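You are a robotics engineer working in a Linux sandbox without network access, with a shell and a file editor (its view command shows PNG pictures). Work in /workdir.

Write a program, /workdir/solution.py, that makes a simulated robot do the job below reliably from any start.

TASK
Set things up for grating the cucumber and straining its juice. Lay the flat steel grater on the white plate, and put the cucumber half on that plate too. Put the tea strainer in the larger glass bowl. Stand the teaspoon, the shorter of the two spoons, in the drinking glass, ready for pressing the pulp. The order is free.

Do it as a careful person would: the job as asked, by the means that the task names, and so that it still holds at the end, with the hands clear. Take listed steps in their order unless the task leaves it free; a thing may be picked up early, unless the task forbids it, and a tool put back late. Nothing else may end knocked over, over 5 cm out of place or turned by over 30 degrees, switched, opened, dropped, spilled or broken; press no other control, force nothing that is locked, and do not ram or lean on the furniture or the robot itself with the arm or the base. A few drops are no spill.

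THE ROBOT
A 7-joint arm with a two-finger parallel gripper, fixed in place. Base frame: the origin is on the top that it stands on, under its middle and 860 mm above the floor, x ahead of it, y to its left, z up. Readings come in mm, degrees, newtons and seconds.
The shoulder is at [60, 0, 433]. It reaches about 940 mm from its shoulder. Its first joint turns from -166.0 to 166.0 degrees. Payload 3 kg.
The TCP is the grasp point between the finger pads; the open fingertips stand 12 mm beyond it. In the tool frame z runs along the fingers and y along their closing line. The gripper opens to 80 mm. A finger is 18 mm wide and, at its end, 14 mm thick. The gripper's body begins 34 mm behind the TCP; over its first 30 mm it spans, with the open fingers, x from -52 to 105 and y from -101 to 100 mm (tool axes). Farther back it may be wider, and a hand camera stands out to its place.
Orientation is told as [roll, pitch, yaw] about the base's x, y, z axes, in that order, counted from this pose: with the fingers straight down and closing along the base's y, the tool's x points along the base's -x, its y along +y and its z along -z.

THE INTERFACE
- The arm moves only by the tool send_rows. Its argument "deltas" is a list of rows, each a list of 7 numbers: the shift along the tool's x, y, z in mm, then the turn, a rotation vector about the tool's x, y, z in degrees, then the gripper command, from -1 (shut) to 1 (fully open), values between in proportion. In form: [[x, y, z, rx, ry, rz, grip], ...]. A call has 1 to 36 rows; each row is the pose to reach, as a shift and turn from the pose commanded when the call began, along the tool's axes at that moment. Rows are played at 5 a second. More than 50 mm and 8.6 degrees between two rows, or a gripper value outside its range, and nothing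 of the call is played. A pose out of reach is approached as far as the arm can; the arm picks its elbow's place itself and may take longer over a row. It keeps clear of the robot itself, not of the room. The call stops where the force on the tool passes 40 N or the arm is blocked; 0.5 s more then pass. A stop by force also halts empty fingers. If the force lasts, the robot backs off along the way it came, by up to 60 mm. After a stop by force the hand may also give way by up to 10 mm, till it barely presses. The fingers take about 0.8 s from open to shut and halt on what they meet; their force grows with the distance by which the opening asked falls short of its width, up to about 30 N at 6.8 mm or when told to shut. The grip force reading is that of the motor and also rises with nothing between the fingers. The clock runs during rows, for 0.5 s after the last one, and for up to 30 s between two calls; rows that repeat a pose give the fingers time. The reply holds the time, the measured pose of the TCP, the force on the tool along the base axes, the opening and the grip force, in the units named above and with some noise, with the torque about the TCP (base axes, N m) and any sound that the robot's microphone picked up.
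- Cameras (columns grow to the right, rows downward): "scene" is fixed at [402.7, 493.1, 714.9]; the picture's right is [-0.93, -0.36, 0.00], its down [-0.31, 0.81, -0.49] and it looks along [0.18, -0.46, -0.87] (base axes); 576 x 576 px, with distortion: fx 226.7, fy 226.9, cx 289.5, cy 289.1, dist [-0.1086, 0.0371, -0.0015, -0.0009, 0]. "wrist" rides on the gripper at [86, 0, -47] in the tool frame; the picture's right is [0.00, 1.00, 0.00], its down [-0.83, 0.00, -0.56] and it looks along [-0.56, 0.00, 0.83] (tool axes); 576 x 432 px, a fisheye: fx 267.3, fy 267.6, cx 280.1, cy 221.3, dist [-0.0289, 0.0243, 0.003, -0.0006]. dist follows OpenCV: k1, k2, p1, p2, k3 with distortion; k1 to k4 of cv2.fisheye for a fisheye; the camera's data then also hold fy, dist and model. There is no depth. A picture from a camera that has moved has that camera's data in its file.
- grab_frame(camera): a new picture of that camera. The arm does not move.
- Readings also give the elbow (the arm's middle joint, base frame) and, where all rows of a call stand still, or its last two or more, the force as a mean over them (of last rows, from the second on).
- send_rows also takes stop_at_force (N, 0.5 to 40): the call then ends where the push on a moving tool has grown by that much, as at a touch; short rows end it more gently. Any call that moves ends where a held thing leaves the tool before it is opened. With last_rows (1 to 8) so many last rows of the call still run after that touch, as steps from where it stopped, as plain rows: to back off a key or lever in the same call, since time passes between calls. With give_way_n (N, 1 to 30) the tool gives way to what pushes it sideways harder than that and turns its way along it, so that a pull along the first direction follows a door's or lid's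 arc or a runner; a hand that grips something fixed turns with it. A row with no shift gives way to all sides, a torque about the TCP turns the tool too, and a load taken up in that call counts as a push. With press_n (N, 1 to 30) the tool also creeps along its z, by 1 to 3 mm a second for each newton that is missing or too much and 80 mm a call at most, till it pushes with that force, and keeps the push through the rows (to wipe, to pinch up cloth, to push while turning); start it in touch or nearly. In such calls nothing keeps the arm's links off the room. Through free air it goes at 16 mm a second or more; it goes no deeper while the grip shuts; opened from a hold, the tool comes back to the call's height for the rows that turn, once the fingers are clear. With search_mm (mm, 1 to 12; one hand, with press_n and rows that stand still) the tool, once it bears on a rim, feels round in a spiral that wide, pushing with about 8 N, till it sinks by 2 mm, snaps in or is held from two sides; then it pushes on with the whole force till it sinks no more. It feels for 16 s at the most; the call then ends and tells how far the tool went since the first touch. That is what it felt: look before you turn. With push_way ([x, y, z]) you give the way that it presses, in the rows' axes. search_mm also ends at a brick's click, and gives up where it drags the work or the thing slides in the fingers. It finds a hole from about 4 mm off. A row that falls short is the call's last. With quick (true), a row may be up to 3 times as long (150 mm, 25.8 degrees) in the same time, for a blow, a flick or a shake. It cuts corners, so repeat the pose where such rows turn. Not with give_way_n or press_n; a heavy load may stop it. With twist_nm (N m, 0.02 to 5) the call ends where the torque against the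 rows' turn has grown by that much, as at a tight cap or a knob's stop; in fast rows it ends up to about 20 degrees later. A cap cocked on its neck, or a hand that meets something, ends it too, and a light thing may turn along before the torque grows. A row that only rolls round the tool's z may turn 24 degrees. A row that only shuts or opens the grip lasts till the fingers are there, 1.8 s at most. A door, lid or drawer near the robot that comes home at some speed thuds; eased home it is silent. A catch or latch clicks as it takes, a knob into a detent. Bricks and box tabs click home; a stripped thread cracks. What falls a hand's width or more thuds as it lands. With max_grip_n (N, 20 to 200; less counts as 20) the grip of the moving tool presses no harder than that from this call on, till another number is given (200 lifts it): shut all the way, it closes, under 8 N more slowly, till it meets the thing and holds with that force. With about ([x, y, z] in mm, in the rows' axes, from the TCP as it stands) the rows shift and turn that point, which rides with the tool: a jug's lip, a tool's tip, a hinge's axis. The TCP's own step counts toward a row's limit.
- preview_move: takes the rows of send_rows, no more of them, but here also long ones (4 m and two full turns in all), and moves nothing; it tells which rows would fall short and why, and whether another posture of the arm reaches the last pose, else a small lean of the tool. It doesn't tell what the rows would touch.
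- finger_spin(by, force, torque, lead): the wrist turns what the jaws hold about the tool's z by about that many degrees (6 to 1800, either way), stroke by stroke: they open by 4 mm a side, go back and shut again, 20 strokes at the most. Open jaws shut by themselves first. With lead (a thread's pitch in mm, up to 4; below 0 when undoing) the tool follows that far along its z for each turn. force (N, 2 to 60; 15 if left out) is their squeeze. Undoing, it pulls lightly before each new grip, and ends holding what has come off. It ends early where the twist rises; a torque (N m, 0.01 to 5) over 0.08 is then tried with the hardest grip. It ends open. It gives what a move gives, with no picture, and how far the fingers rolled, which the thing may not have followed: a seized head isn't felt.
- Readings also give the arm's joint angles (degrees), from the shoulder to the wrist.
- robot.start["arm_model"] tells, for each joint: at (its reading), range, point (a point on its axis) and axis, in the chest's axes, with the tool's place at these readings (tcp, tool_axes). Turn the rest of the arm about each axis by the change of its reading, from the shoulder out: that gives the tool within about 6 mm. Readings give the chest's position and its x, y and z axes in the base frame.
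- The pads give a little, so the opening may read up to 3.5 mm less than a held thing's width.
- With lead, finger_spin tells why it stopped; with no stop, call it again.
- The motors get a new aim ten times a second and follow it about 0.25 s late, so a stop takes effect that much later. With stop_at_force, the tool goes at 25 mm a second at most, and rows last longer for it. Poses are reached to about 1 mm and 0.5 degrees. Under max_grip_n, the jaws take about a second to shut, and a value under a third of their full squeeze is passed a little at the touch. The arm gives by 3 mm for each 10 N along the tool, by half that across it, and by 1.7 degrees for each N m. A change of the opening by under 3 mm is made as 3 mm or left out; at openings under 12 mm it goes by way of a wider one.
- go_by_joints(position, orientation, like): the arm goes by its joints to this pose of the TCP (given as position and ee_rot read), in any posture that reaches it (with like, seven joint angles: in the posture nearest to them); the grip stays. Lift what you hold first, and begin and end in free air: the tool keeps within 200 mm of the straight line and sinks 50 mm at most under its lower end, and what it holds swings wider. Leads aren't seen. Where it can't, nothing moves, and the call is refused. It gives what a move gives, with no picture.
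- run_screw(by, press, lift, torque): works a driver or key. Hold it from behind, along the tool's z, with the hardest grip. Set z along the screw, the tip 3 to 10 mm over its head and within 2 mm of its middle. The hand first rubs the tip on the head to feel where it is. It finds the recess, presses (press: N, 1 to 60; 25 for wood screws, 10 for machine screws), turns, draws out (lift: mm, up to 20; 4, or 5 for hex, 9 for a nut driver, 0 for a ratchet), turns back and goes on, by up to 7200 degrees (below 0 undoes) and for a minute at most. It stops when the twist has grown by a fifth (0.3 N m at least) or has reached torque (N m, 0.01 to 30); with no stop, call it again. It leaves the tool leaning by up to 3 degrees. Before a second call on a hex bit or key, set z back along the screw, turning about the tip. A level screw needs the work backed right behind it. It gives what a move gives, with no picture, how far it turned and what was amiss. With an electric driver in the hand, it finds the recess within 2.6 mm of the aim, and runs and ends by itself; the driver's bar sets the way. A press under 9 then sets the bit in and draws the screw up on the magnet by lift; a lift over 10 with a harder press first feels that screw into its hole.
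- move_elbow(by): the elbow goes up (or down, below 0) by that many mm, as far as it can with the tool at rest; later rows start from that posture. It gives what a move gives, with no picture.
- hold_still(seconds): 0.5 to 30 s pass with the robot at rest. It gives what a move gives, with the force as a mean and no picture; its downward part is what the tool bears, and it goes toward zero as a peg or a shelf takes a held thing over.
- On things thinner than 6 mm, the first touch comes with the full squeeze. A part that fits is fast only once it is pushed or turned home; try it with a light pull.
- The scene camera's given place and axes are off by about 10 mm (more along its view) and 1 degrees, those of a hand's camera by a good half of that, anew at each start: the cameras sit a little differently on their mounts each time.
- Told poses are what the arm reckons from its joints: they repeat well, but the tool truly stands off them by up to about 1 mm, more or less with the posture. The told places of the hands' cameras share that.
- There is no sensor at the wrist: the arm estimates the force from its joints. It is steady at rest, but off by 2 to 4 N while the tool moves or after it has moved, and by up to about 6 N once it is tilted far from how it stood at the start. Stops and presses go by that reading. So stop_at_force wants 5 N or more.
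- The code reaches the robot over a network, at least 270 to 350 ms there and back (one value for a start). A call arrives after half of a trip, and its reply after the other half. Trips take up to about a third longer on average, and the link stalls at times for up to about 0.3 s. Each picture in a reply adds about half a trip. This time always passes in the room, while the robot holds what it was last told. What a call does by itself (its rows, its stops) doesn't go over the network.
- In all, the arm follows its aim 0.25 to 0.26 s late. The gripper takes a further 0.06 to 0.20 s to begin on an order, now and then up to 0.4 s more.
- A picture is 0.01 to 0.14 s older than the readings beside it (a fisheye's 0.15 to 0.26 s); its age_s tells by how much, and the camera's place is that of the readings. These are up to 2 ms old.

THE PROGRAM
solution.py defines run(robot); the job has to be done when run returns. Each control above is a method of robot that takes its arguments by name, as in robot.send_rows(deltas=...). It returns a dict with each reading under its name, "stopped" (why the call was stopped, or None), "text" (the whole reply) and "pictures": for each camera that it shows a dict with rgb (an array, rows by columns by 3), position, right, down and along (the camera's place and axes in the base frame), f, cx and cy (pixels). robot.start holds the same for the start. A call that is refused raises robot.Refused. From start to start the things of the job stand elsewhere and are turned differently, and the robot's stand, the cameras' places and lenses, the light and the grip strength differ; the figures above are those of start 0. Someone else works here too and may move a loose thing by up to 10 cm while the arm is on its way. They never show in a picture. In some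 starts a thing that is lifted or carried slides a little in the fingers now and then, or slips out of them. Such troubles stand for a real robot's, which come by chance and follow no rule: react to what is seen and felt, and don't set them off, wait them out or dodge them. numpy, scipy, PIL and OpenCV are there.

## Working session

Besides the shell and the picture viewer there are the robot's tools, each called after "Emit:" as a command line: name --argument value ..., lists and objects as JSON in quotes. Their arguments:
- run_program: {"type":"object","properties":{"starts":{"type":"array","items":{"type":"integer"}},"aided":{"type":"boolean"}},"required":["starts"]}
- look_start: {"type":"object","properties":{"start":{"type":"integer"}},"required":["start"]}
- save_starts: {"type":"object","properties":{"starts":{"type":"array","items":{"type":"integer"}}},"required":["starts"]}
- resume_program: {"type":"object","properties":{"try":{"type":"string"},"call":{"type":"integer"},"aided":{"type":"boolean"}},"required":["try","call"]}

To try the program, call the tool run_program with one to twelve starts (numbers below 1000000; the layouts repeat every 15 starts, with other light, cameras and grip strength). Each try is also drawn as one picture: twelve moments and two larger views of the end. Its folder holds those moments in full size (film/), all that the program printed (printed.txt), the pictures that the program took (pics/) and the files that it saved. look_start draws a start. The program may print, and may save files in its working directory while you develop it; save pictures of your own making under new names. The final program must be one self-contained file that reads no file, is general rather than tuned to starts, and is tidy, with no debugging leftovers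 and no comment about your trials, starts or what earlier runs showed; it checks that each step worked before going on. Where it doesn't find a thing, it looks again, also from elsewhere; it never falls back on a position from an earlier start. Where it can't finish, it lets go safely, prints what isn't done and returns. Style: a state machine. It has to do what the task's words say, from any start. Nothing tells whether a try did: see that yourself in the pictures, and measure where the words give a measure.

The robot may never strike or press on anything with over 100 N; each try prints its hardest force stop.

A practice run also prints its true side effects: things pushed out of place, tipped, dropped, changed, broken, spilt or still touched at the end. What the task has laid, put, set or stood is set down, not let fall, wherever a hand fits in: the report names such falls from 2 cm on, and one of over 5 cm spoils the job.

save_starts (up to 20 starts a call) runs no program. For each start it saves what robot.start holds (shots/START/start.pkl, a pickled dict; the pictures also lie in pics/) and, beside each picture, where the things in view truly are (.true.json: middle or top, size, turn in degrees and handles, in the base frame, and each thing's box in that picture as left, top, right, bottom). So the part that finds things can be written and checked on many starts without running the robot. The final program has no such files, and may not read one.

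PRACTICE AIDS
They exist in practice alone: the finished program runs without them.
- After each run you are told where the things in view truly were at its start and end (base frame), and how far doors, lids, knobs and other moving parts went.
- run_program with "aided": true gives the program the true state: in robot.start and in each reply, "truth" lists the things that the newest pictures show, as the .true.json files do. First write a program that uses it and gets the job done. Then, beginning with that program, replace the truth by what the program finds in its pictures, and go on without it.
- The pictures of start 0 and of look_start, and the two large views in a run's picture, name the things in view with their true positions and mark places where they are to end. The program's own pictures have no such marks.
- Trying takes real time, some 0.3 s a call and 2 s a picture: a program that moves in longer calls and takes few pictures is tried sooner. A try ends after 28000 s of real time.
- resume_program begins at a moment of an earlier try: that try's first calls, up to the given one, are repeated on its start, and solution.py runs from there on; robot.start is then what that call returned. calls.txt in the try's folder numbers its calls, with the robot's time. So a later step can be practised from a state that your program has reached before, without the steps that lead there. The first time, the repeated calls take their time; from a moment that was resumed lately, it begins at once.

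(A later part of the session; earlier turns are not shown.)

```bash
cd /workdir/dev && cat s6_plan.py
```

```text
# ---------------------------------------------------------------- planning

TIP_PRESS = 1.5         # how far the fingertips are told to go into the table, so that they surely touch it
TOUCH = 8.0             # N, at which a way down ends
LAST_LOOK = 38.0        # how far over the end of a way down the last picture is taken
HANDY_REACH = 680.0     # up to here a thing on the table can be taken from any side
AWKWARD = 8.0           # the cost of a plan from which it may be better to move the thing and take it anew


@dataclass
class Move:
    """The corners of a way that leads from free air to a pose at the work, and the posture at its start."""
    way: np.ndarray
    posture: np.ndarray
    cost: float

    def near_end(self):
        """The pose on the last leg from which a last look is taken."""
        leg = (self.way[-2] - self.way[-1])[:3, 3]
        return shifted(self.way[-1], leg * min(1, LAST_LOOK / leg[2]))

    def way_back(self, pose):
        """The corners that lead back to the start, if the tool stands on the way."""
        gaps = [length(between(a, b, 5)[:, :3, 3] - pose[:3, 3]).min() for a, b in zip(self.way, self.way[1:])]
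        return self.way[np.argmin(gaps)::-1] if min(gaps) < 20 else []


def grasps(thing, grip, space):
    """Free tool poses for taking the thing where it lies by that grip, and their costs."""
    tilt, roll, flip = combinations((-43, -30, -15, 0, 15, 25, 35, 43), (0, -4, 4, -8, 8, -13, 13), (0, 180))
    pose, point = grip.turned(thing.pose), apply(thing.pose, [grip.point])
    own_roll = np.degrees(np.arcsin(pose[2, 1])) * np.sign(pose[2, 2])
    across = frame(point, heading(pose[:2, 0]), 0, own_roll) @ frame(yaw=grip.yaw, roll=roll)
    poses = across @ frame(pitch=-tilt) @ frame(yaw=flip) @ DOWN
    tips, cover = apply(poses, fingertip_corners(grip.width))[..., 2], thing.cover(pose)
    floor = max(space.floor(point)[0], (cover[:, 2] - cover[:, 3]).min() - 1)
    rise = np.maximum(floor - TIP_PRESS - tips.min(-1), 0) / across[:, 2, 2]
    poses = shifted(poses, rise[:, None] * across[:, :3, 2])
    edge = apply(poses, fingertip_corners(0) * (1, 0, 1))[..., 2].min(-1) + grip.width / 2 * abs(across[:, 2, 1])
    depth = point[0, 2] - edge - TIP_PRESS
    held = apply(np.linalg.inv(poses), cover[:, :3])
    gaps = length(held[:, :, None] - HAND_BALLS[:, :3]) - cover[:, 3, None] - HAND_BALLS[:, 3]
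    room = np.minimum(*(replace(space, opening=opening).hand_room(poses) for opening in (grip.opening, grip.width)))
    costs = (grip.cost + (tilt / 45) ** 2 + (roll / 7) ** 2 + np.where(flip, *thing.ways_round[::-1])
             + 2 * np.maximum(0, 1 - depth / 6) + np.maximum(0, 1 - room / 12) ** 2)
    good = (gaps.min((1, 2)) > 2) & (depth > 2.2) & (room > 0)
    return [(pose, cost, grip) for pose, cost in zip(poses[good], costs[good])]


def turns_freely(thing, grip, space):
    """Whether the thing comes no nearer to an obstacle than it may, as the fingers turn it."""
    covers = np.array([thing.cover(grip.turned(thing.pose, share)) for share in (0, 0.3, 0.6, 1)])
    room = clearance(space.obstacles + space.vessels + STAND, covers[..., :3], covers[0, :, 3])
    return room.min() >= min(room[0] - 2, 0)


def pick_moves(thing, grips, space, near, misses):
    """Yields (move, grip) for the ways of taking the thing, the cheapest first. Grips that have missed cost more."""
    options = [option for grip in grips if turns_freely(thing, grip, space) for option in grasps(thing, grip, space)]
    if not options:
        return
    poses, costs, grips = zip(*sorted(options, key=lambda option: option[1])[:1000])
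    poses = np.array(poses)
    joints, strain = space.best_postures(poses, near)
    costs = costs + strain + [1.5 * misses.count(grip) for grip in grips]
    for i in np.argsort(costs)[:np.isfinite(costs).sum()]:
        outward = unit(heading(poses[i, :2, 3]))
        for way in (UP - poses[i, :3, 2], UP, -poses[i, :3, 2], UP + 0.4 * outward, UP - 0.4 * outward):
            hover = shifted(poses[i], 85 * way / way[2])
            posture = replace(space, opening=grips[i].opening).way_from(joints[i], between(poses[i], hover, 22))
            if posture is not None and space.hand_room(hover) > 0:
                yield Move(np.array([hover, poses[i]]), posture, costs[i]), grips[i]
                break


def place_move(places, costs, rise, held, space, near):
    """The cheapest way to bring a thing, held at that pose in the tool frame, to one of the places, or None."""
    poses = places @ np.linalg.inv(held)
    room = space.hand_room(poses)
    costs = costs + np.maximum(0, 1 - space.load_room(space.obstacles, poses) / 35) ** 2
    poses, costs = poses[room > 0], (costs + 2 * np.maximum(0, 1 - room / 12) ** 2)[room > 0]
    if not len(poses):
        return None
    joints, strain = space.best_postures(poses, near, tries=5)
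    costs = costs + strain + (np.degrees(np.arccos(-poses[:, 2, 2])) / 60) ** 2
    for i in np.argsort(costs)[:min(np.isfinite(costs).sum(), 12)]:
        hover = shifted(poses[i], rise * UP)
        posture = space.way_from(joints[i], between(poses[i], hover, 20))
        if posture is not None and replace(space, load=NO_LOAD).way_from(joints[i], way_out(poses[i])) is not None:
            return Move(np.array([hover, poses[i]]), posture, costs[i])
    return None


def from_aside(move, target, space, free, shows):
    """The placing move with a start beside the target, from where the load comes in low over the rim.

    The space is that of the move, free is that of the travel to it, and shows tells whether a start has a view
    of the target. The move stays as it is if there is no such way.
    """
    (radius, rim), pose = target.wall[-1], move.way[-1]
    points = apply(pose, space.load[:, :3])
    over = shifted(pose, (rim + 12 - (points[:, 2] - space.load[:, 3]).min()) * UP)
    sunk = (apply(over, free.load[:, :3])[:, 2] - free.load[:, 3]).min()
    options = []
    for direction in unit(np.arange(0, 360, 15)):
        shifts = np.outer(np.arange(40, 400, 10), direction)
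        clear = (length((points + shifts[:, None] - target.pose[:3, 3])[..., :2]) - space.load[:, 3]).min(1) > radius + 20
        beside = shifted(over, shifts[clear.argmax()])
        start = shifted(beside, max(rim + 15 - sunk, 5) * UP)
        room = min(space.hand_room(through([over, beside, start], 15)).min(), free.hand_room(start))
        if room > 0:
            cost = (pose_gap(over, beside)[0] / 80 + max(0, 1 - room / 20) + 4 * (not shows(start))
                    + 3 * np.clip(1 - free.clutter_room(free.clutter, start) / 30, 0, 1.5)
                    + max(0, length(apply(start, space.load[:, :3]).mean(0)[:2]) - HANDY_REACH) / 50)
            options.append((cost, np.array([start, beside, over, pose])))
    for _, way in sorted(options, key=lambda option: option[0]):
        posture = space.way_from(move.posture, through([move.way[0], *way[2::-1]], 20))
        if posture is not None and within_limits(posture) and free.travel_room(posture)[:2].min() > 0:
            return Move(way, posture, move.cost)
    return move


def way_out(pose):
    """Poses that draw the fingers off a thing, first along themselves and then up."""
    back = shifted(pose, -40 * pose[:3, 2])
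    return through([pose, back, shifted(back, 45 * UP)], 12)


def viewpoints(place, distance, slant, others, space, near, across=None):
    """Postures for looking at a place, past any load, the best first. They differ from the other camera poses."""
    slants, sides, rolls, past = combinations((0, 15, 30, 45, 55), range(0, 360, 30), range(0, 360, 30),
                                              (-38, 38) if len(space.load) else (0,))
    cameras = frame(place, sides, slants) @ frame([0, 0, distance], rolls - sides, 0, 168) @ frame(pitch=past)
    poses = cameras @ np.linalg.inv(CAMERA)
    costs = 0.7 * ((slants - slant) / 15) ** 2
    for other in others:
        costs += 6 * np.maximum(0, 1 - length(cameras[:, :3, 3] - other[:3, 3]) / (0.6 * distance))
    if across is not None:
        costs += 2 * (1 - (cameras[:, :3, 0] @ across) ** 2)
    free = (space.hand_room(poses) > 20) & (poses[:, 2, 3] > TALL_THINGS + 15)
    joints, strain = space.best_postures(poses[free], near, tries=5)
    room = space.travel_room(joints)
    costs = costs[free] + strain + length(joints - near) / 200 + 4 * (room[:, -1] < 15)
    costs[room[:, :-1].min(-1) < 5] = np.inf
    return joints[np.argsort(costs)[:min(np.isfinite(costs).sum(), 4)]]
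```

```bash
cd /workdir/dev && sed -n 1,270p s7_run.py
```

```text
# ---------------------------------------------------------------- what the robot knows of the table


def slides(x=0.0, z=0.0, pitch=0.0):
    """Motions of a thing between the pads, in the tool frame. It swings about the fingertips."""
    return frame(np.stack(np.broadcast_arrays(x, 0, z + 6), -1), 0, pitch) @ frame([0, 0, -6])


class Load:
    """The thing in the hand, and its pose in the tool frame."""

    def __init__(self, thing, view):
        self.thing, self.width = thing, view.opening
        self.hold = self.first_hold = np.linalg.inv(view.tool) @ thing.pose
        self.marks = thing.outline.snapped(thing.pose, view) if thing.outline.kind == "edges" else None
        self.dangles = False        # it has swung so far that its pose is lost

    def cover(self):
        return self.thing.cover(self.hold)

    def swept(self):
        """Balls round all that the thing may take up while it is carried, as it may swing in the fingers."""
        angles = np.arange(-90, 91, 22.5) if self.dangles else np.array([-20, 0, 20])
        return np.vstack([self.thing.cover(hold) for hold in slides(pitch=angles) @ self.hold])

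    def follow(self, view):
        """Sees whether the thing has slid or swung between the fingers since it was taken."""
        if self.marks is None or len(self.marks.points) < 20 or self.dangles:
            return
        x, z, pitch = combinations(range(-12, 13, 2), (-2, 0, 2, 4, 7), range(-40, 41, 2))
        holds = np.concatenate([slides(x, z, pitch) @ self.first_hold, [self.hold]])
        *scores, present = self.marks.scores(view.tool @ holds, [view])
        best = np.argmax(scores * (1 - 0.006 * abs(x) - 0.015 * abs(z) - 0.004 * abs(pitch)))
        self.dangles = max(scores) + self.thing.outline.scores(view.tool @ holds[::7], [view]).max() < 0.35
        note("hold", self, view, present, scores[best], (x[best], z[best], pitch[best]), holds[best])
        if scores[best] > max(0.25, 1.35 * present):
            self.hold = holds[best]


class Scene:
    """Takes pictures, and keeps where the table and the things are and what the hand holds."""

    def __init__(self, arm):
        self.arm, self.things = arm, all_things()
        self.mount, self.table = frame(), None
        self.overview, self.guesses, self.surveys = [], {}, 0
        self.load = self.view = None        # what is in the hand, and the newest picture

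    def others(self, *left_out):
        carried = self.load and self.load.thing
        return [thing for thing in self.things.values() if thing.pose is not None and thing not in (carried, *left_out)]

    def space(self, without=None, hollow=(), margin=1.0):
        """The free space as far as it is known, with the hand as it is. The hand may enter the hollow things."""
        if self.table is None:
            return Space([])
        obstacles = [part for thing in self.others(without, *hollow) for part in thing.obstacles()]
        bowl, glass, bottle = (self.things[name] for name in ("large bowl", "drinking glass", "bottle"))
        gap = -2000 if bowl.pose is None else (np.linalg.inv(self.table) @ bowl.pose)[0, 3]
        height = BOTTLE_HEIGHT if bowl.pose is None or bottle.pose is None else JAR_HEIGHT
        zones = [block(self.table, xs, (BACK_ROW, 400), (-50, height), 3)
                 for xs in ((-3000, gap - 125), (gap + 125, 3000))]
        if not self.overview:
            zones.append(block(self.table, (-750, 750), (-400, 400), (-50, BOTTLE_HEIGHT), 3))
        berths = [post(thing.pose[:3, 3], thing.wall[-1][0] + 70, HANDLE_HEIGHT if thing.filled else thing.wall[-1][1], 0)
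                  for thing in (bowl, glass) if thing.pose is not None]
        clutter = ([thing.obstacles()[0] for thing in self.others() if thing.wall] + STAND + table_edges(self.table)
                   + [replace(zone, margin=50) for zone in zones])
        clutter = [replace(region, heights=(-900, 2000)) for region in clutter] + [OVERHEAD]
        return Space(obstacles + furniture(self.table), zones, berths,
                     [Vessel(thing.pose[:3, 3], thing.wall, margin) for thing in hollow],
                     clutter if self.load else [],
                     self.arm.width, self.load.swept() if self.load else NO_LOAD)

    def space_round(self, thing):
        """The free space for taking a thing, which may lie in or on a vessel."""
        points = thing.cover(thing.pose)[:, :2]
        hollow = [other for other in self.others() if other.wall and len(other.wall) > 1
                  and length(points - other.pose[:2, 3]).min() < other.wall[-1][0]]
        return self.space(thing, hollow, 3.0)

    def picture(self):
        picture = self.arm.robot.grab_frame(camera="wrist")["pictures"]["wrist"]
        self.view = View(picture, self.arm.pose, self.arm.width, self.mount)
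        return self.view

    def glance(self):
        """A picture of what lies beyond the load, if there is one."""
        view = self.picture()
        if self.load:
            self.load.follow(view)
            view.hide(self.load.cover())
        return view

    def ensure_hold(self):
        if self.load and self.arm.held_width() < 0.5:
            raise Trouble(f"the {self.load.thing.name} has slipped out")

    def look(self, place, distance, slants, across=None):
        """Views of a place, one for each slant, each from another side."""
        views, space = [], self.space()
        for slant in slants:
            others = [view.pose for view in views]
            for joints in viewpoints(place, distance, slant, others, space, self.arm.joints, across):
                arrived = self.arm.travel(joints, space)
                self.ensure_hold()
                if arrived:
                    views.append(self.glance())
                    break
        return views

    def look_round(self, ways):
        """Views all round, with the hand drawn in so far that it needs no knowledge of the room."""
        def drawn_in(way):
            return frame(SHOULDER * (1, 1, 0), way) @ frame([340, 0, 320], 0, -10) @ DOWN

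        arm, views, space = self.arm, [], Space([])
        now = heading(arm.pose[:3, 3] - SHOULDER)
        arm.glide(shifted(arm.pose, drawn_in(now)[:3, 3] - arm.pose[:3, 3]), step=40)
        for way in sorted(ways, reverse=bool(now > 0)):
            joints, costs = space.best_postures(drawn_in(way)[None], arm.joints)
            if np.isfinite(costs[0]) and arm.travel(joints[0], space):
                views.append(self.picture())
        return views

    def survey(self):
        """Looks over all of the table that is in reach, each time from other places, and finds the things."""
        offset, slant, views = 110 * (self.surveys % 2), 20 * (self.surveys % 3), []
        self.surveys += 1
        for row, y in enumerate((-270, -30, 200)):
            for x in np.arange(-560, 650, 240)[::-1 if row % 2 else 1] + offset:
                place = apply(self.table, [(x, y, 0)])[0]
                if 230 < length(place) and length(place - SHOULDER * (1, 1, 0)) < 1000:
                    views += self.look(place, 310, [slant])
        if len(views) < 3:
            raise Trouble("the table could not be looked over")
        chart = Chart(views, self.table, TABLE_HALF + 20)
        for thing in self.things.values():
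            if not thing.placed:
                fits = thing.search(chart)
                self.guesses[thing] = [pose for pose, score in fits if score >= 0.4 * thing.least]
                if fits[0][1] >= thing.least:
                    thing.pose = fits[0][0]
        marks = [self.things[name] for name in ("plate", "drinking glass", "grater")]
        marks = [thing for thing in marks if thing.pose is not None]
        if marks and not self.overview:
            self.mount = true_mount(self.mount, views, marks)
        self.overview = views

    def find(self, thing, slants=(0, 25)):
        """Looks closely where the thing was last seen, then where else it might be. Returns the views that show it."""
        seen = []
        guesses = ([] if thing.pose is None else [thing.pose]) + ([] if self.load else self.guesses.get(thing, []))
        while guesses and len(seen) < 4:
            guess = guesses.pop(0)
            middle = thing.middle(guess)
            if any(length(middle - place) < 50 for place in seen):
                continue
            seen.append(middle)
            views = self.look(middle, thing.view_distance(), slants, None if thing.wall else guess[:3, 0])
            if not views:
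                continue
            pose, score = thing.locate(Chart(views, frame(guess[:3, 3] * (1, 1, 0)), (150, 150)))
            note("find", thing.name, pose, score, len(views))
            if length(thing.middle(pose) - middle) >= 50 and score >= 0.5 * thing.least:
                guesses.insert(0, pose)
            elif thing.is_believed(pose, score):
                thing.pose, thing.seen, thing.lost = pose, score, False
                return views
        thing.lost = True
        return []

    def track(self, thing, share):
        """How the thing has shifted in the newest picture, or None if it's gone.

        It has to show with that share of the score that it had at a close look, and nowhere near much better.
        """
        views, footing = [self.view], thing.footing()
        pose, score = thing.fit(thing.pose, views, span=4.0)
        rival, rival_score = thing.search(Chart(views, footing, (110, 110)), [np.linalg.inv(footing) @ thing.pose], 4)[0]
        note("track", thing.name, pose, score, thing.seen, rival_score, pose_gap(rival, thing.pose)[0])
        if score < max(share * thing.seen, 0.7 * rival_score) or pose_gap(pose, thing.pose)[0] > 15:
            return None
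        return pose @ np.linalg.inv(thing.pose)

    def shows(self, thing, tool):
        """Whether the camera sees enough of a thing from that pose of the tool, past what the hand holds."""
        return self.view.share_in_sight(apply(thing.pose, thing.outline.points), tool) > 0.4

    def parking_places(self, thing):
        """Poses on clear table at a handy distance, and their costs."""
        x, y, yaw = combinations(range(-650, 651, 50), range(-280, 121, 50), range(0, 360, 30))
        places = self.table @ frame(np.column_stack([x, y, 0 * x]), yaw)
        outward = places[:, :3, 3] - SHOULDER * (1, 1, 0)
        keep = (length(outward) > 300) & (length(outward) < HANDY_REACH) & (abs(x) < 600)
        places, outward = places[keep], outward[keep]
        reach = thing.outline.reach()
        ground = (oval((0, 0, 3), reach + 15, 50, kind="busy") + oval((0, 0, 3), reach, 25, count=30)
                  + line([(-reach, 0, 3), (reach, 0, 3)], spacing=10))
        tall = [part for other in self.others(thing) for part in other.obstacles()]
        room = clearance(tall + STAND, apply(places, [(-40, 0, 70), (0, 0, 70)]), np.zeros(2))
        costs = (60 * ground.scores(places, self.overview) + ((length(outward) - 500) / 150) ** 2
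                 + (wrap(heading(places[:, :2, 0]) - heading(outward)) / 100) ** 2
                 + 4 * np.maximum(0, 1 - room / 130) ** 2 + length(places[:, :3, 3] - thing.pose[:3, 3]) / 250)
        best = np.argsort(costs)[:200]
        return shifted(places[best] @ thing.rests[0 if thing.pose[2, 2] > 0 else -1], 0.5 * UP), costs[best]


# ---------------------------------------------------------------- the program

class State(Enum):
    ORIENT = auto()         # find the camera's mount and the table
    SURVEY = auto()         # look over the table for all things
    CHOOSE = auto()         # take up the next job that isn't done
    LOCATE = auto()         # look closely at the job's target and thing
    APPROACH = auto()       # plan, and hover over the thing
    GRASP = auto()          # take it
    LIFT = auto()
    SIGHT = auto()          # look at the target past the load
    CARRY = auto()          # bring the load beside its place
    LOWER = auto()          # bring it close over its place, with an eye on load and target
    PLACE = auto()          # set it down and draw back
    CHECK = auto()          # see whether it lies as asked
    RECOVER = auto()        # get the hand free after a trouble
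    LET_GO = auto()         # set down a load that can't be brought anywhere
    REVIEW = auto()         # see whether all still holds
    FINISH = auto()
    END = auto()


class Errand(Enum):
    DELIVER = auto()        # bring the thing to its target
    PARK = auto()           # bring it to a spot on the table where it can be taken better


MAX_TRIES, MAX_SURVEYS = 12, 6


class Program:
    """The state machine. Each state is the method of its name, which returns the next state."""

    def __init__(self, robot):
        self.arm = Arm(robot)
        self.scene = Scene(self.arm)
        self.jobs = all_jobs(self.scene.things)
        self.job = self.thing = self.target = self.errand = self.move = self.grip = None
        self.sighted = False        # whether the target has been looked at since the thing was taken
        self.snags = 0              # troubles since the thing was taken

    def run(self):
        state = State.ORIENT
        while state is not State.END:
            note("state", state.name, self)
            try:
                state = getattr(self, state.name.lower())()
            except (Trouble, self.arm.robot.Refused) as trouble:
                print(f"{state.name}: {trouble}")
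                state = State.FINISH if state in (State.ORIENT, State.LET_GO) else State.RECOVER

    def take_up(self, job):
        self.job, self.thing, self.target, self.move = job, job.thing, job.target, None

    def places(self, errand):
        if errand is Errand.PARK:
            return self.scene.parking_places(self.thing)
        return self.job.in_target(self.job.places[0]), self.job.places[1]

    def placing_space(self, errand, hold, grip):
```

```bash
cd /workdir/dev && sed -n 270,520p s7_run.py; cat dev_tail.py
```

```text
    def placing_space(self, errand, hold, grip):
        hollow = [self.target] if errand is Errand.DELIVER else []
        return replace(self.scene.space(self.thing, hollow), opening=grip.parted(), load=self.thing.cover(hold))

    def placing(self, errand, places, hold, grip, near):
        """The best move that sets the thing down at one of the places, if held so; or None."""
        dangling = self.scene.load and self.scene.load.dangles
        rise = self.job.rise if errand is Errand.DELIVER else 150 if dangling else 75
        return place_move(*places, rise, hold, self.placing_space(errand, hold, grip), near)

    def plan(self, errand, grips):
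        """The pick that is cheapest together with its placing, as (cost, errand, move, grip)."""
        best, places = (np.inf, errand, None, None), self.places(errand)
        picks = pick_moves(self.thing, grips, self.scene.space_round(self.thing), self.arm.joints, self.job.misses)
        for count, (move, grip) in enumerate(picks):
            if move.cost + 0.5 + places[1].min() > best[0] or count > (80 if best[2] is None else 30):
                break
            hold = np.linalg.inv(move.way[-1]) @ grip.turned(self.thing.pose)
            placing = self.placing(errand, places, hold, grip, move.posture)
            if placing is not None and move.cost + placing.cost < best[0]:
                best = move.cost + placing.cost, errand, move, grip
        return best

    def follow(self, thing, share):
        """Shifts the move along with the thing that it is aimed at; tells whether that is still there."""
        shift = self.scene.track(thing, share)
        if shift is not None:
            thing.pose, self.move.way = shift @ thing.pose, shift @ self.move.way
        return shift is not None

    def release(self):
        arm, scene = self.arm, self.scene
        self.thing.pose, scene.load = arm.pose @ scene.load.hold, None
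        arm.set_opening(self.grip.parted())
        arm.play(way_out(arm.told), stop_at_force=2 * TOUCH)

    def orient(self):
        views = []
        for ways in ((-90, -30, 30, 90), (-60, 0, 60), (-120, -15, 120)):
            views += self.scene.look_round(ways)
            mount = find_mount(views) if views else None
            if mount is not None:
                for view in views:
                    view.set_mount(mount)
                table, score = find_table(views)
                note("table", table[:3, 3], heading(table[:2, 0]), score)
                if score > 0.9:
                    self.scene.mount, self.scene.table = mount, table
                    return State.SURVEY
        raise Trouble("the table was not found")

    def survey(self):
        if self.scene.surveys < MAX_SURVEYS:
            self.scene.survey()
            for thing in [job.thing for job in self.jobs if job.thing.pose is None]:
                self.scene.find(thing)
        return State.CHOOSE

    def choose(self):
        waiting = [job for job in self.jobs if not job.thing.placed and job.tries < MAX_TRIES]
        if not waiting:
            return State.REVIEW
        self.take_up(min(waiting, key=lambda job: job.tries // 6))
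        self.job.tries += 1
        return State.LOCATE

    def locate(self):
        job, thing = self.job, self.thing
        self.arm.set_opening(FULL_OPENING)
        views = self.scene.find(self.target)
        if not views:
            print(f"The {self.target.name} is not where it was thought to be.")
            return State.SURVEY
        if not (thing.handled and job.is_shown_met(views)
                or self.scene.find(thing, (0, 25, 25) if thing.handled else (0, 25))):
            print(f"The {thing.name} is not where it was thought to be.")
            return State.SURVEY
        if not job.is_met_by(thing.pose):
            return State.APPROACH
        self.target.filled = True
        thing.placed = job.checked = job.may_fall or not thing.fallen
        return State.CHOOSE if thing.placed else State.APPROACH

    def approach(self):
        job, thing = self.job, self.thing
        best = self.plan(Errand.DELIVER, [grip for grip in thing.grips if not grip.for_parking])
        if best[0] > AWKWARD * (1 + thing.handled * job.tries / 2):
            best = min(best, self.plan(Errand.PARK, thing.grips), key=lambda plan: plan[0])
        if best[2] is None or len(job.misses) > 2:
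            best = min(best, self.plan(Errand.PARK, thing.skewed_grips()), key=lambda plan: plan[0])
        cost, self.errand, self.move, self.grip = best
        note("plan", cost, self)
        if self.move is None:
            thing.placed = job.is_met_by(thing.pose)
            raise Trouble(f"no way to take the {thing.name}")
        job.misses.append(self.grip)
        if not self.arm.travel(self.move.posture, self.scene.space()):
            raise Trouble(f"no way to the {thing.name}")
        self.scene.picture()
        if not self.follow(thing, 0.25):
            raise Trouble(f"the {thing.name} has moved")
        return State.GRASP

    def grasp(self):
        arm, scene, move, thing = self.arm, self.scene, self.move, self.thing
        if not (arm.set_opening(self.grip.opening) and arm.glide(move.way[0])
                and arm.glide(move.near_end(), step=10, stop_at_force=TOUCH)):
            raise Trouble(f"the fingers did not get down to the {thing.name}")
        scene.picture()
        if scene.track(thing, 0.15) is None:
            raise Trouble(f"the {thing.name} has moved")
        if arm.glide(shifted(move.way[-1], 5 * UP), step=10, stop_at_force=TOUCH):
            arm.glide(move.way[-1], step=0.8, stop_at_force=0.75 * TOUCH)
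        note("down", self)
        if pose_gap(arm.pose, move.way[-1])[0] > 10:
            raise Trouble(f"the fingers did not get down to the {thing.name}")
        arm.play([shifted(arm.pose, 0.2 * UP)])
        arm.set_opening(0, max_grip_n=self.grip.force)
        thing.pose, thing.handled = self.grip.turned(thing.pose), True
        for job in self.jobs:
            job.checked = False
        width = arm.held_width()
        note("shut", self)
        if not max(0.6 * self.grip.width - 1, 0.5) < width < self.grip.width + 8:
            raise Trouble(f"the fingers missed the {thing.name}")
        scene.load = Load(thing, scene.picture())
        self.job.misses.remove(self.grip)
        self.sighted, self.snags = False, 0
        return State.LIFT

    def lift(self):
        lifted = self.arm.glide(self.move.way[0], step=12)
        self.scene.ensure_hold()
        if not lifted:
            raise Trouble(f"the {self.thing.name} did not come up")
        self.scene.glance()
        return State.CARRY

    def sight(self):
        self.sighted = True
        if not self.scene.find(self.target, [(10, 30, 45)[self.snags % 3]]) and self.snags < 2:
            raise Trouble(f"the {self.target.name} was not found")
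        return State.CARRY

    def carry(self):
        arm, scene, load = self.arm, self.scene, self.scene.load
        if load.dangles or not 0.6 * load.width < arm.width < load.width + 8:
            print(f"The {self.thing.name} has turned in the fingers.")
            self.errand = Errand.PARK
        self.move = self.placing(self.errand, self.places(self.errand), load.hold, self.grip, arm.joints)
        if self.move is None:
            raise Trouble(f"no way to set the {self.thing.name} down")
        if self.errand is Errand.DELIVER:
            self.move = from_aside(self.move, self.target, self.placing_space(self.errand, load.hold, self.grip),
                                   scene.space(), lambda tool: scene.shows(self.target, tool))
            if not (self.sighted or scene.shows(self.target, self.move.way[0])):
                return State.SIGHT
        note("placing", self)
        arrived = arm.travel(self.move.posture, scene.space())
        scene.ensure_hold()
        if not arrived:
            raise Trouble(f"the {self.thing.name} did not get to its place")
        return State.LOWER

    def lower(self):
        arm, scene, move = self.arm, self.scene, self.move
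        planned = scene.load.cover()
        scene.glance()
        if self.errand is Errand.PARK:
            return State.PLACE
        if scene.load.dangles or length(planned - scene.load.cover()).max() > 6 and self.snags < 3:
            print(f"The {self.thing.name} has slid in the fingers.")
            self.snags += 1
            return State.CARRY
        if scene.shows(self.target, arm.pose) and not self.follow(self.target, 0.3) and self.snags < 2:
            raise Trouble(f"the {self.target.name} has moved")
        lowered = arm.glide(*move.way[:-1], step=16) and arm.glide(move.near_end(), step=10, stop_at_force=TOUCH)
        scene.ensure_hold()
        if not lowered:
            raise Trouble(f"the {self.thing.name} did not get down")
        if scene.shows(self.target, arm.pose) and self.snags < 2:
            scene.picture().hide(scene.load.cover())
            if scene.track(self.target, 0.25) is None:
                raise Trouble(f"the {self.target.name} has moved")
        return State.PLACE

    def place(self):
        arm, move = self.arm, self.move
        arm.glide(move.way[-1], step=10, stop_at_force=TOUCH)
        note("down", self)
        self.scene.ensure_hold()
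        if self.errand is Errand.DELIVER and pose_gap(arm.pose, move.way[-1])[0] > 12:
            raise Trouble(f"the {self.thing.name} did not get down")
        self.release()
        self.thing.fallen = False
        return State.CHOOSE if self.errand is Errand.PARK else State.CHECK

    def check(self):
        jobs = [job for job in self.jobs if job is self.job or (job.target is self.target and job.thing.placed)]
        self.target.filled = True
        self.arm.set_opening(FULL_OPENING)
        views = self.scene.find(self.target)
        for job in jobs:
            job.checked, job.thing.placed = True, bool(views) and job.is_shown_met(views)
        return State.CHOOSE

    def recover(self):
        arm, scene, thing = self.arm, self.scene, self.thing
        if scene.load and arm.held_width() < 0.5:
            thing.pose, scene.load = arm.pose @ scene.load.hold, None
            thing.pose, thing.fallen = thing.footing(), True
        if not scene.load and arm.grip < 1:
            arm.set_opening(self.grip.opening)
        if self.move is not None and len(self.move.way_back(arm.pose)):
            arm.glide(*self.move.way_back(arm.pose))
        if not scene.load:
            return State.CHOOSE
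        self.snags += 1
        if self.snags > 3:
            self.errand = Errand.PARK
        return State.LET_GO if self.snags > 6 else State.CARRY if self.errand is Errand.PARK else State.SIGHT

    def let_go(self):
        arm = self.arm
        lowest = apply(arm.pose, np.vstack([self.scene.load.cover()[:, :3], fingertip_corners(arm.width)]))[:, 2].min()
        arm.glide(shifted(arm.told, -lowest * UP), step=10, stop_at_force=TOUCH)
        self.release()
        return State.CHOOSE

    def review(self):
        unchecked = [job for job in self.jobs if job.thing.placed and not job.checked]
        if not unchecked:
            return State.FINISH
        self.take_up(unchecked[0])
        return State.CHECK

    def finish(self):
        for job in self.jobs:
            print("Done:" if job.thing.placed else "Not done:", job.words)
        return State.END


def run(robot):
    Program(robot).run()


# ---- dev only
import pickle, time, builtins, traceback, resource
def print(*a): builtins.print(*a,file=open("log.txt","a"))
DROPS=@DROPS@; SPOON_IN=True
NAMES={'spoon':'tablespoon','large glass bowl':'large bowl','tumbler':'drinking glass','small glass bowl':'small bowl','dip dish':'dish','rose water bottle':'bottle'}
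CZ={'grater':2,'cucumber half':19,'tea strainer':24,'teaspoon':7}
TRUTH={}; REC=[]; CALLS=[0]; T0=time.time(); LASTPIC=[None]; STATE=[None]
def r1(x): return np.round(np.asarray(x,float),1).tolist()
def r0(x): return np.round(np.asarray(x,float)).astype(int).tolist()
def terr(name,W):
    c=apply(W,[[0,0,CZ.get(name,0)]])[0]; t=TRUTH.get(name)
    s=f"{r0(c)}"+(f" y{heading(W[:2,0]):.0f} t{np.degrees(np.arccos(np.clip(W[2,2],-1,1))):.0f}" if name in CZ else '')
    if t is None: return s+f' pic {LASTPIC[0]}'
    return s+f" true {r0(t['centre'])}"+(f" y{wrap(t.get('yaw',0)+90*(name=='grater')):.0f} t{t.get('tilt')}" if name in CZ else '')+f" err {length(c[:2]-t['centre'][:2]):.1f} pic {LASTPIC[0]}"
def note(what,*a):
    if what=='state':
        p=a[1]; STATE[0]=a[0]
        print(f"== {a[0]} {p.job.thing.name if p.job else ''} call {CALLS[0]} t {p.arm.reading['t']:.0f}"+(f" real {time.time()-T0:.0f} MB {resource.getrusage(0).ru_maxrss//1000}" if a[0] in('CHOOSE','FINISH') else ''))
        if a[0]=='CHOOSE' and p.job is None:
            for n,t in p.scene.things.items(): print('   ',n,None if t.pose is None else terr(n,t.pose))
    elif what=='find':
        print('   find',a[0],'score %.2f'%a[2],terr(a[0],a[1]),'views',a[3]); REC.append(dict(what='find',name=a[0],pose=a[1],score=a[2],pic=LASTPIC[0],n=a[3]))
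    elif what=='propped': print('   propped',a[0],'score %.2f (flat %.2f)'%a[2:],terr(a[0],a[1]))
    elif what=='track': print('   track',a[0],'score %.2f seen %.2f rival %.2f at %.0f'%a[2:],terr(a[0],a[1]))
    elif what=='plan':
        p=a[1]
        if p.move is not None:
            g=np.linalg.inv(p.thing.pose)@p.move.way[-1]; z=g[:3,2]
            print('   plan',round(a[0],1),p.errand.name,r0(p.grip.point),p.grip.width,p.grip.yaw,f"a{np.degrees(np.arctan2(z[0],-z[2])):.0f} b{np.degrees(np.arcsin(z[1])):.0f} cam{'+' if g[0,0]>0 else '-'}",r0(p.move.posture))
        REC.append(dict(what='plan',name=p.thing.name,poses={n:t.pose for n,t in p.scene.things.items()},joints=p.arm.joints,pic=LASTPIC[0],cost=a[0]))
    elif what=='placing':
        p=a[0]; W=p.move.way[-1]@p.scene.load.hold
        print('   placing %.1f'%p.move.cost,p.errand.name,terr(p.thing.name,W).split('true')[0],'tool tilt %.0f'%np.degrees(np.arccos(-p.move.way[-1][2,2])),'way',r0(p.move.way[:,:3,3]),'shows',p.scene.shows(p.target,p.move.way[0]))
    elif what in('down','shut'):
        p=a[0]; r=p.arm.reading; print('  ',what,'off',r1(p.arm.pose[:3,3]-p.move.way[-1][:3,3]),'F',r['wrist_force'],'w',r['width'],'gf',r['grip_force'])
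    elif what=='hold':
        L,v=a[:2]; print('   hold w',v.opening,'n',len(L.marks.points),'present %.2f best %.2f'%a[2:4],r0(a[4]),'DANGLES' if L.dangles else 'SLID' if a[3]>max(.25,1.35*a[2]) else '',terr(L.thing.name,v.tool@(a[5] if a[3]>max(.25,1.35*a[2]) else L.hold)))
    elif what=='route':
        if a[1] is None or len(a[2].load): print('   route shrink',a[0],None if a[1] is None else r0(tool_pose(a[1])[:,:3,3]))
    elif what=='placed':
        j=a[0]; W=a[1]; n=j.thing.name; print('   placed',n,'score %.2f'%a[2],'met',j.is_met_by(W),terr(n,W))
        REC.append(dict(what='check',name=n,pose=j.thing.pose,target=j.target.pose,pic=LASTPIC[0],n=a[3]))
    else: print('  ',what,*[r0(x) if isinstance(x,np.ndarray) else round(float(x),2) if isinstance(x,(float,np.floating)) else x for x in a])
class Spy:
    def __init__(s,r): s.r=r; s.start=r.start; s.Refused=r.Refused; s.pics=[]; s.prog=None; s.dropped={}; s.rng=np.random.default_rng(int(np.sum(r.start['pictures']['wrist']['rgb'].astype(int))) if r.start['pictures'] else 0)
    def practice_drop(s,n,k):
        # practice only: the hand itself opens partway through a move, so that the recovery can be tried
        P=s.prog; L=P.scene.load
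        if not(DROPS and L and s.dropped.get(L.thing.name,0)<DROPS): return None
        if L.thing.name=='teaspoon' and SPOON_IN:
            if not(n=='send_rows' and STATE[0]=='LOWER' and 'stop_at_force' in k): return None
        elif n=='go_by_joints' and s.rng.random()<0.4:
            q=P.arm.joints+(np.array(k['like'])-P.arm.joints)*min(1,s.rng.uniform(0.3,1.25)); T=tool_pose(q)
            try: s.r.go_by_joints(position=T[:3,3].tolist(),orientation=Rotation.from_matrix((T@DOWN)[:3,:3]).as_euler('xyz',degrees=True).tolist(),like=q.tolist())
            except s.Refused: return None
        elif n=='send_rows' and STATE[0]=='LOWER' and len(k['deltas'])>2 and s.rng.random()<0.8:
            s.r.send_rows(deltas=k['deltas'][:s.rng.integers(1,len(k['deltas']))])
        else: return None
        s.dropped[L.thing.name]=s.dropped.get(L.thing.name,0)+1
        s.r.send_rows(deltas=[[0]*6+[min(1,(L.width+14)/40-1)]]*4); g=dict(s.r.send_rows(deltas=[[0]*6+[-1]]*3)); g['stopped']='practice drop'
        return g
    def __getattr__(s,n):
        def f(**k):
            CALLS[0]+=1; g=s.practice_drop(n,k) or getattr(s.r,n)(**k); L=s.prog.scene.load
            for t in g.get('truth') or []:
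                if 'centre' not in t or t['name'] in('lid','oil dropper bottle','cotton pad'): continue
                nm=NAMES.get(t['name'],t['name']); o=TRUTH.get(nm)
                if o and length(np.array(o['centre'])-t['centre'])>5 and not(L and L.thing.name==nm): print('   (truth:',nm,r0(o['centre']),'->',r0(t['centre']),'tilt',t.get('tilt'),'tcp',r0(s.prog.arm.pose[:3,3]),')')
                TRUTH[nm]=t
            if g.get('stopped'): print('   !!',n,'call',CALLS[0],g['stopped'].split(';')[0][:70],r0(g['position']),'w',g.get('width'))
            if n=='grab_frame':
                p=dict(g['pictures'][k['camera']]); p['rgb']=cv2.imencode('.png',p['rgb'])[1]; LASTPIC[0]=len(s.pics)
                s.pics.append(dict(pic=p,pose=s.prog.arm.pose,width=s.prog.arm.width,truth=g.get('truth'),call=CALLS[0]))
            return g
        return f
def run(robot):
    spy=Spy(robot); P=spy.prog=Program(spy)
    if robot.start['t']>1:
        for j in P.jobs[:3]: j.thing.handled=True
        for j,p in zip(P.jobs,(frame((406,245,16),164,4.2),frame((437,157,7),-11))): j.thing.pose=p; j.thing.placed=True
        P.jobs[2].thing.pose=frame((284,236,0),-110); P.arm.set_opening(80); P.arm.glide(shifted(P.arm.pose,100*UP))
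    try: P.run()
    except Exception: print(traceback.format_exc())
    pickle.dump(dict(pics=spy.pics,rec=REC,mount=P.scene.mount,table=P.scene.table),open('rec.pkl','wb'))
```

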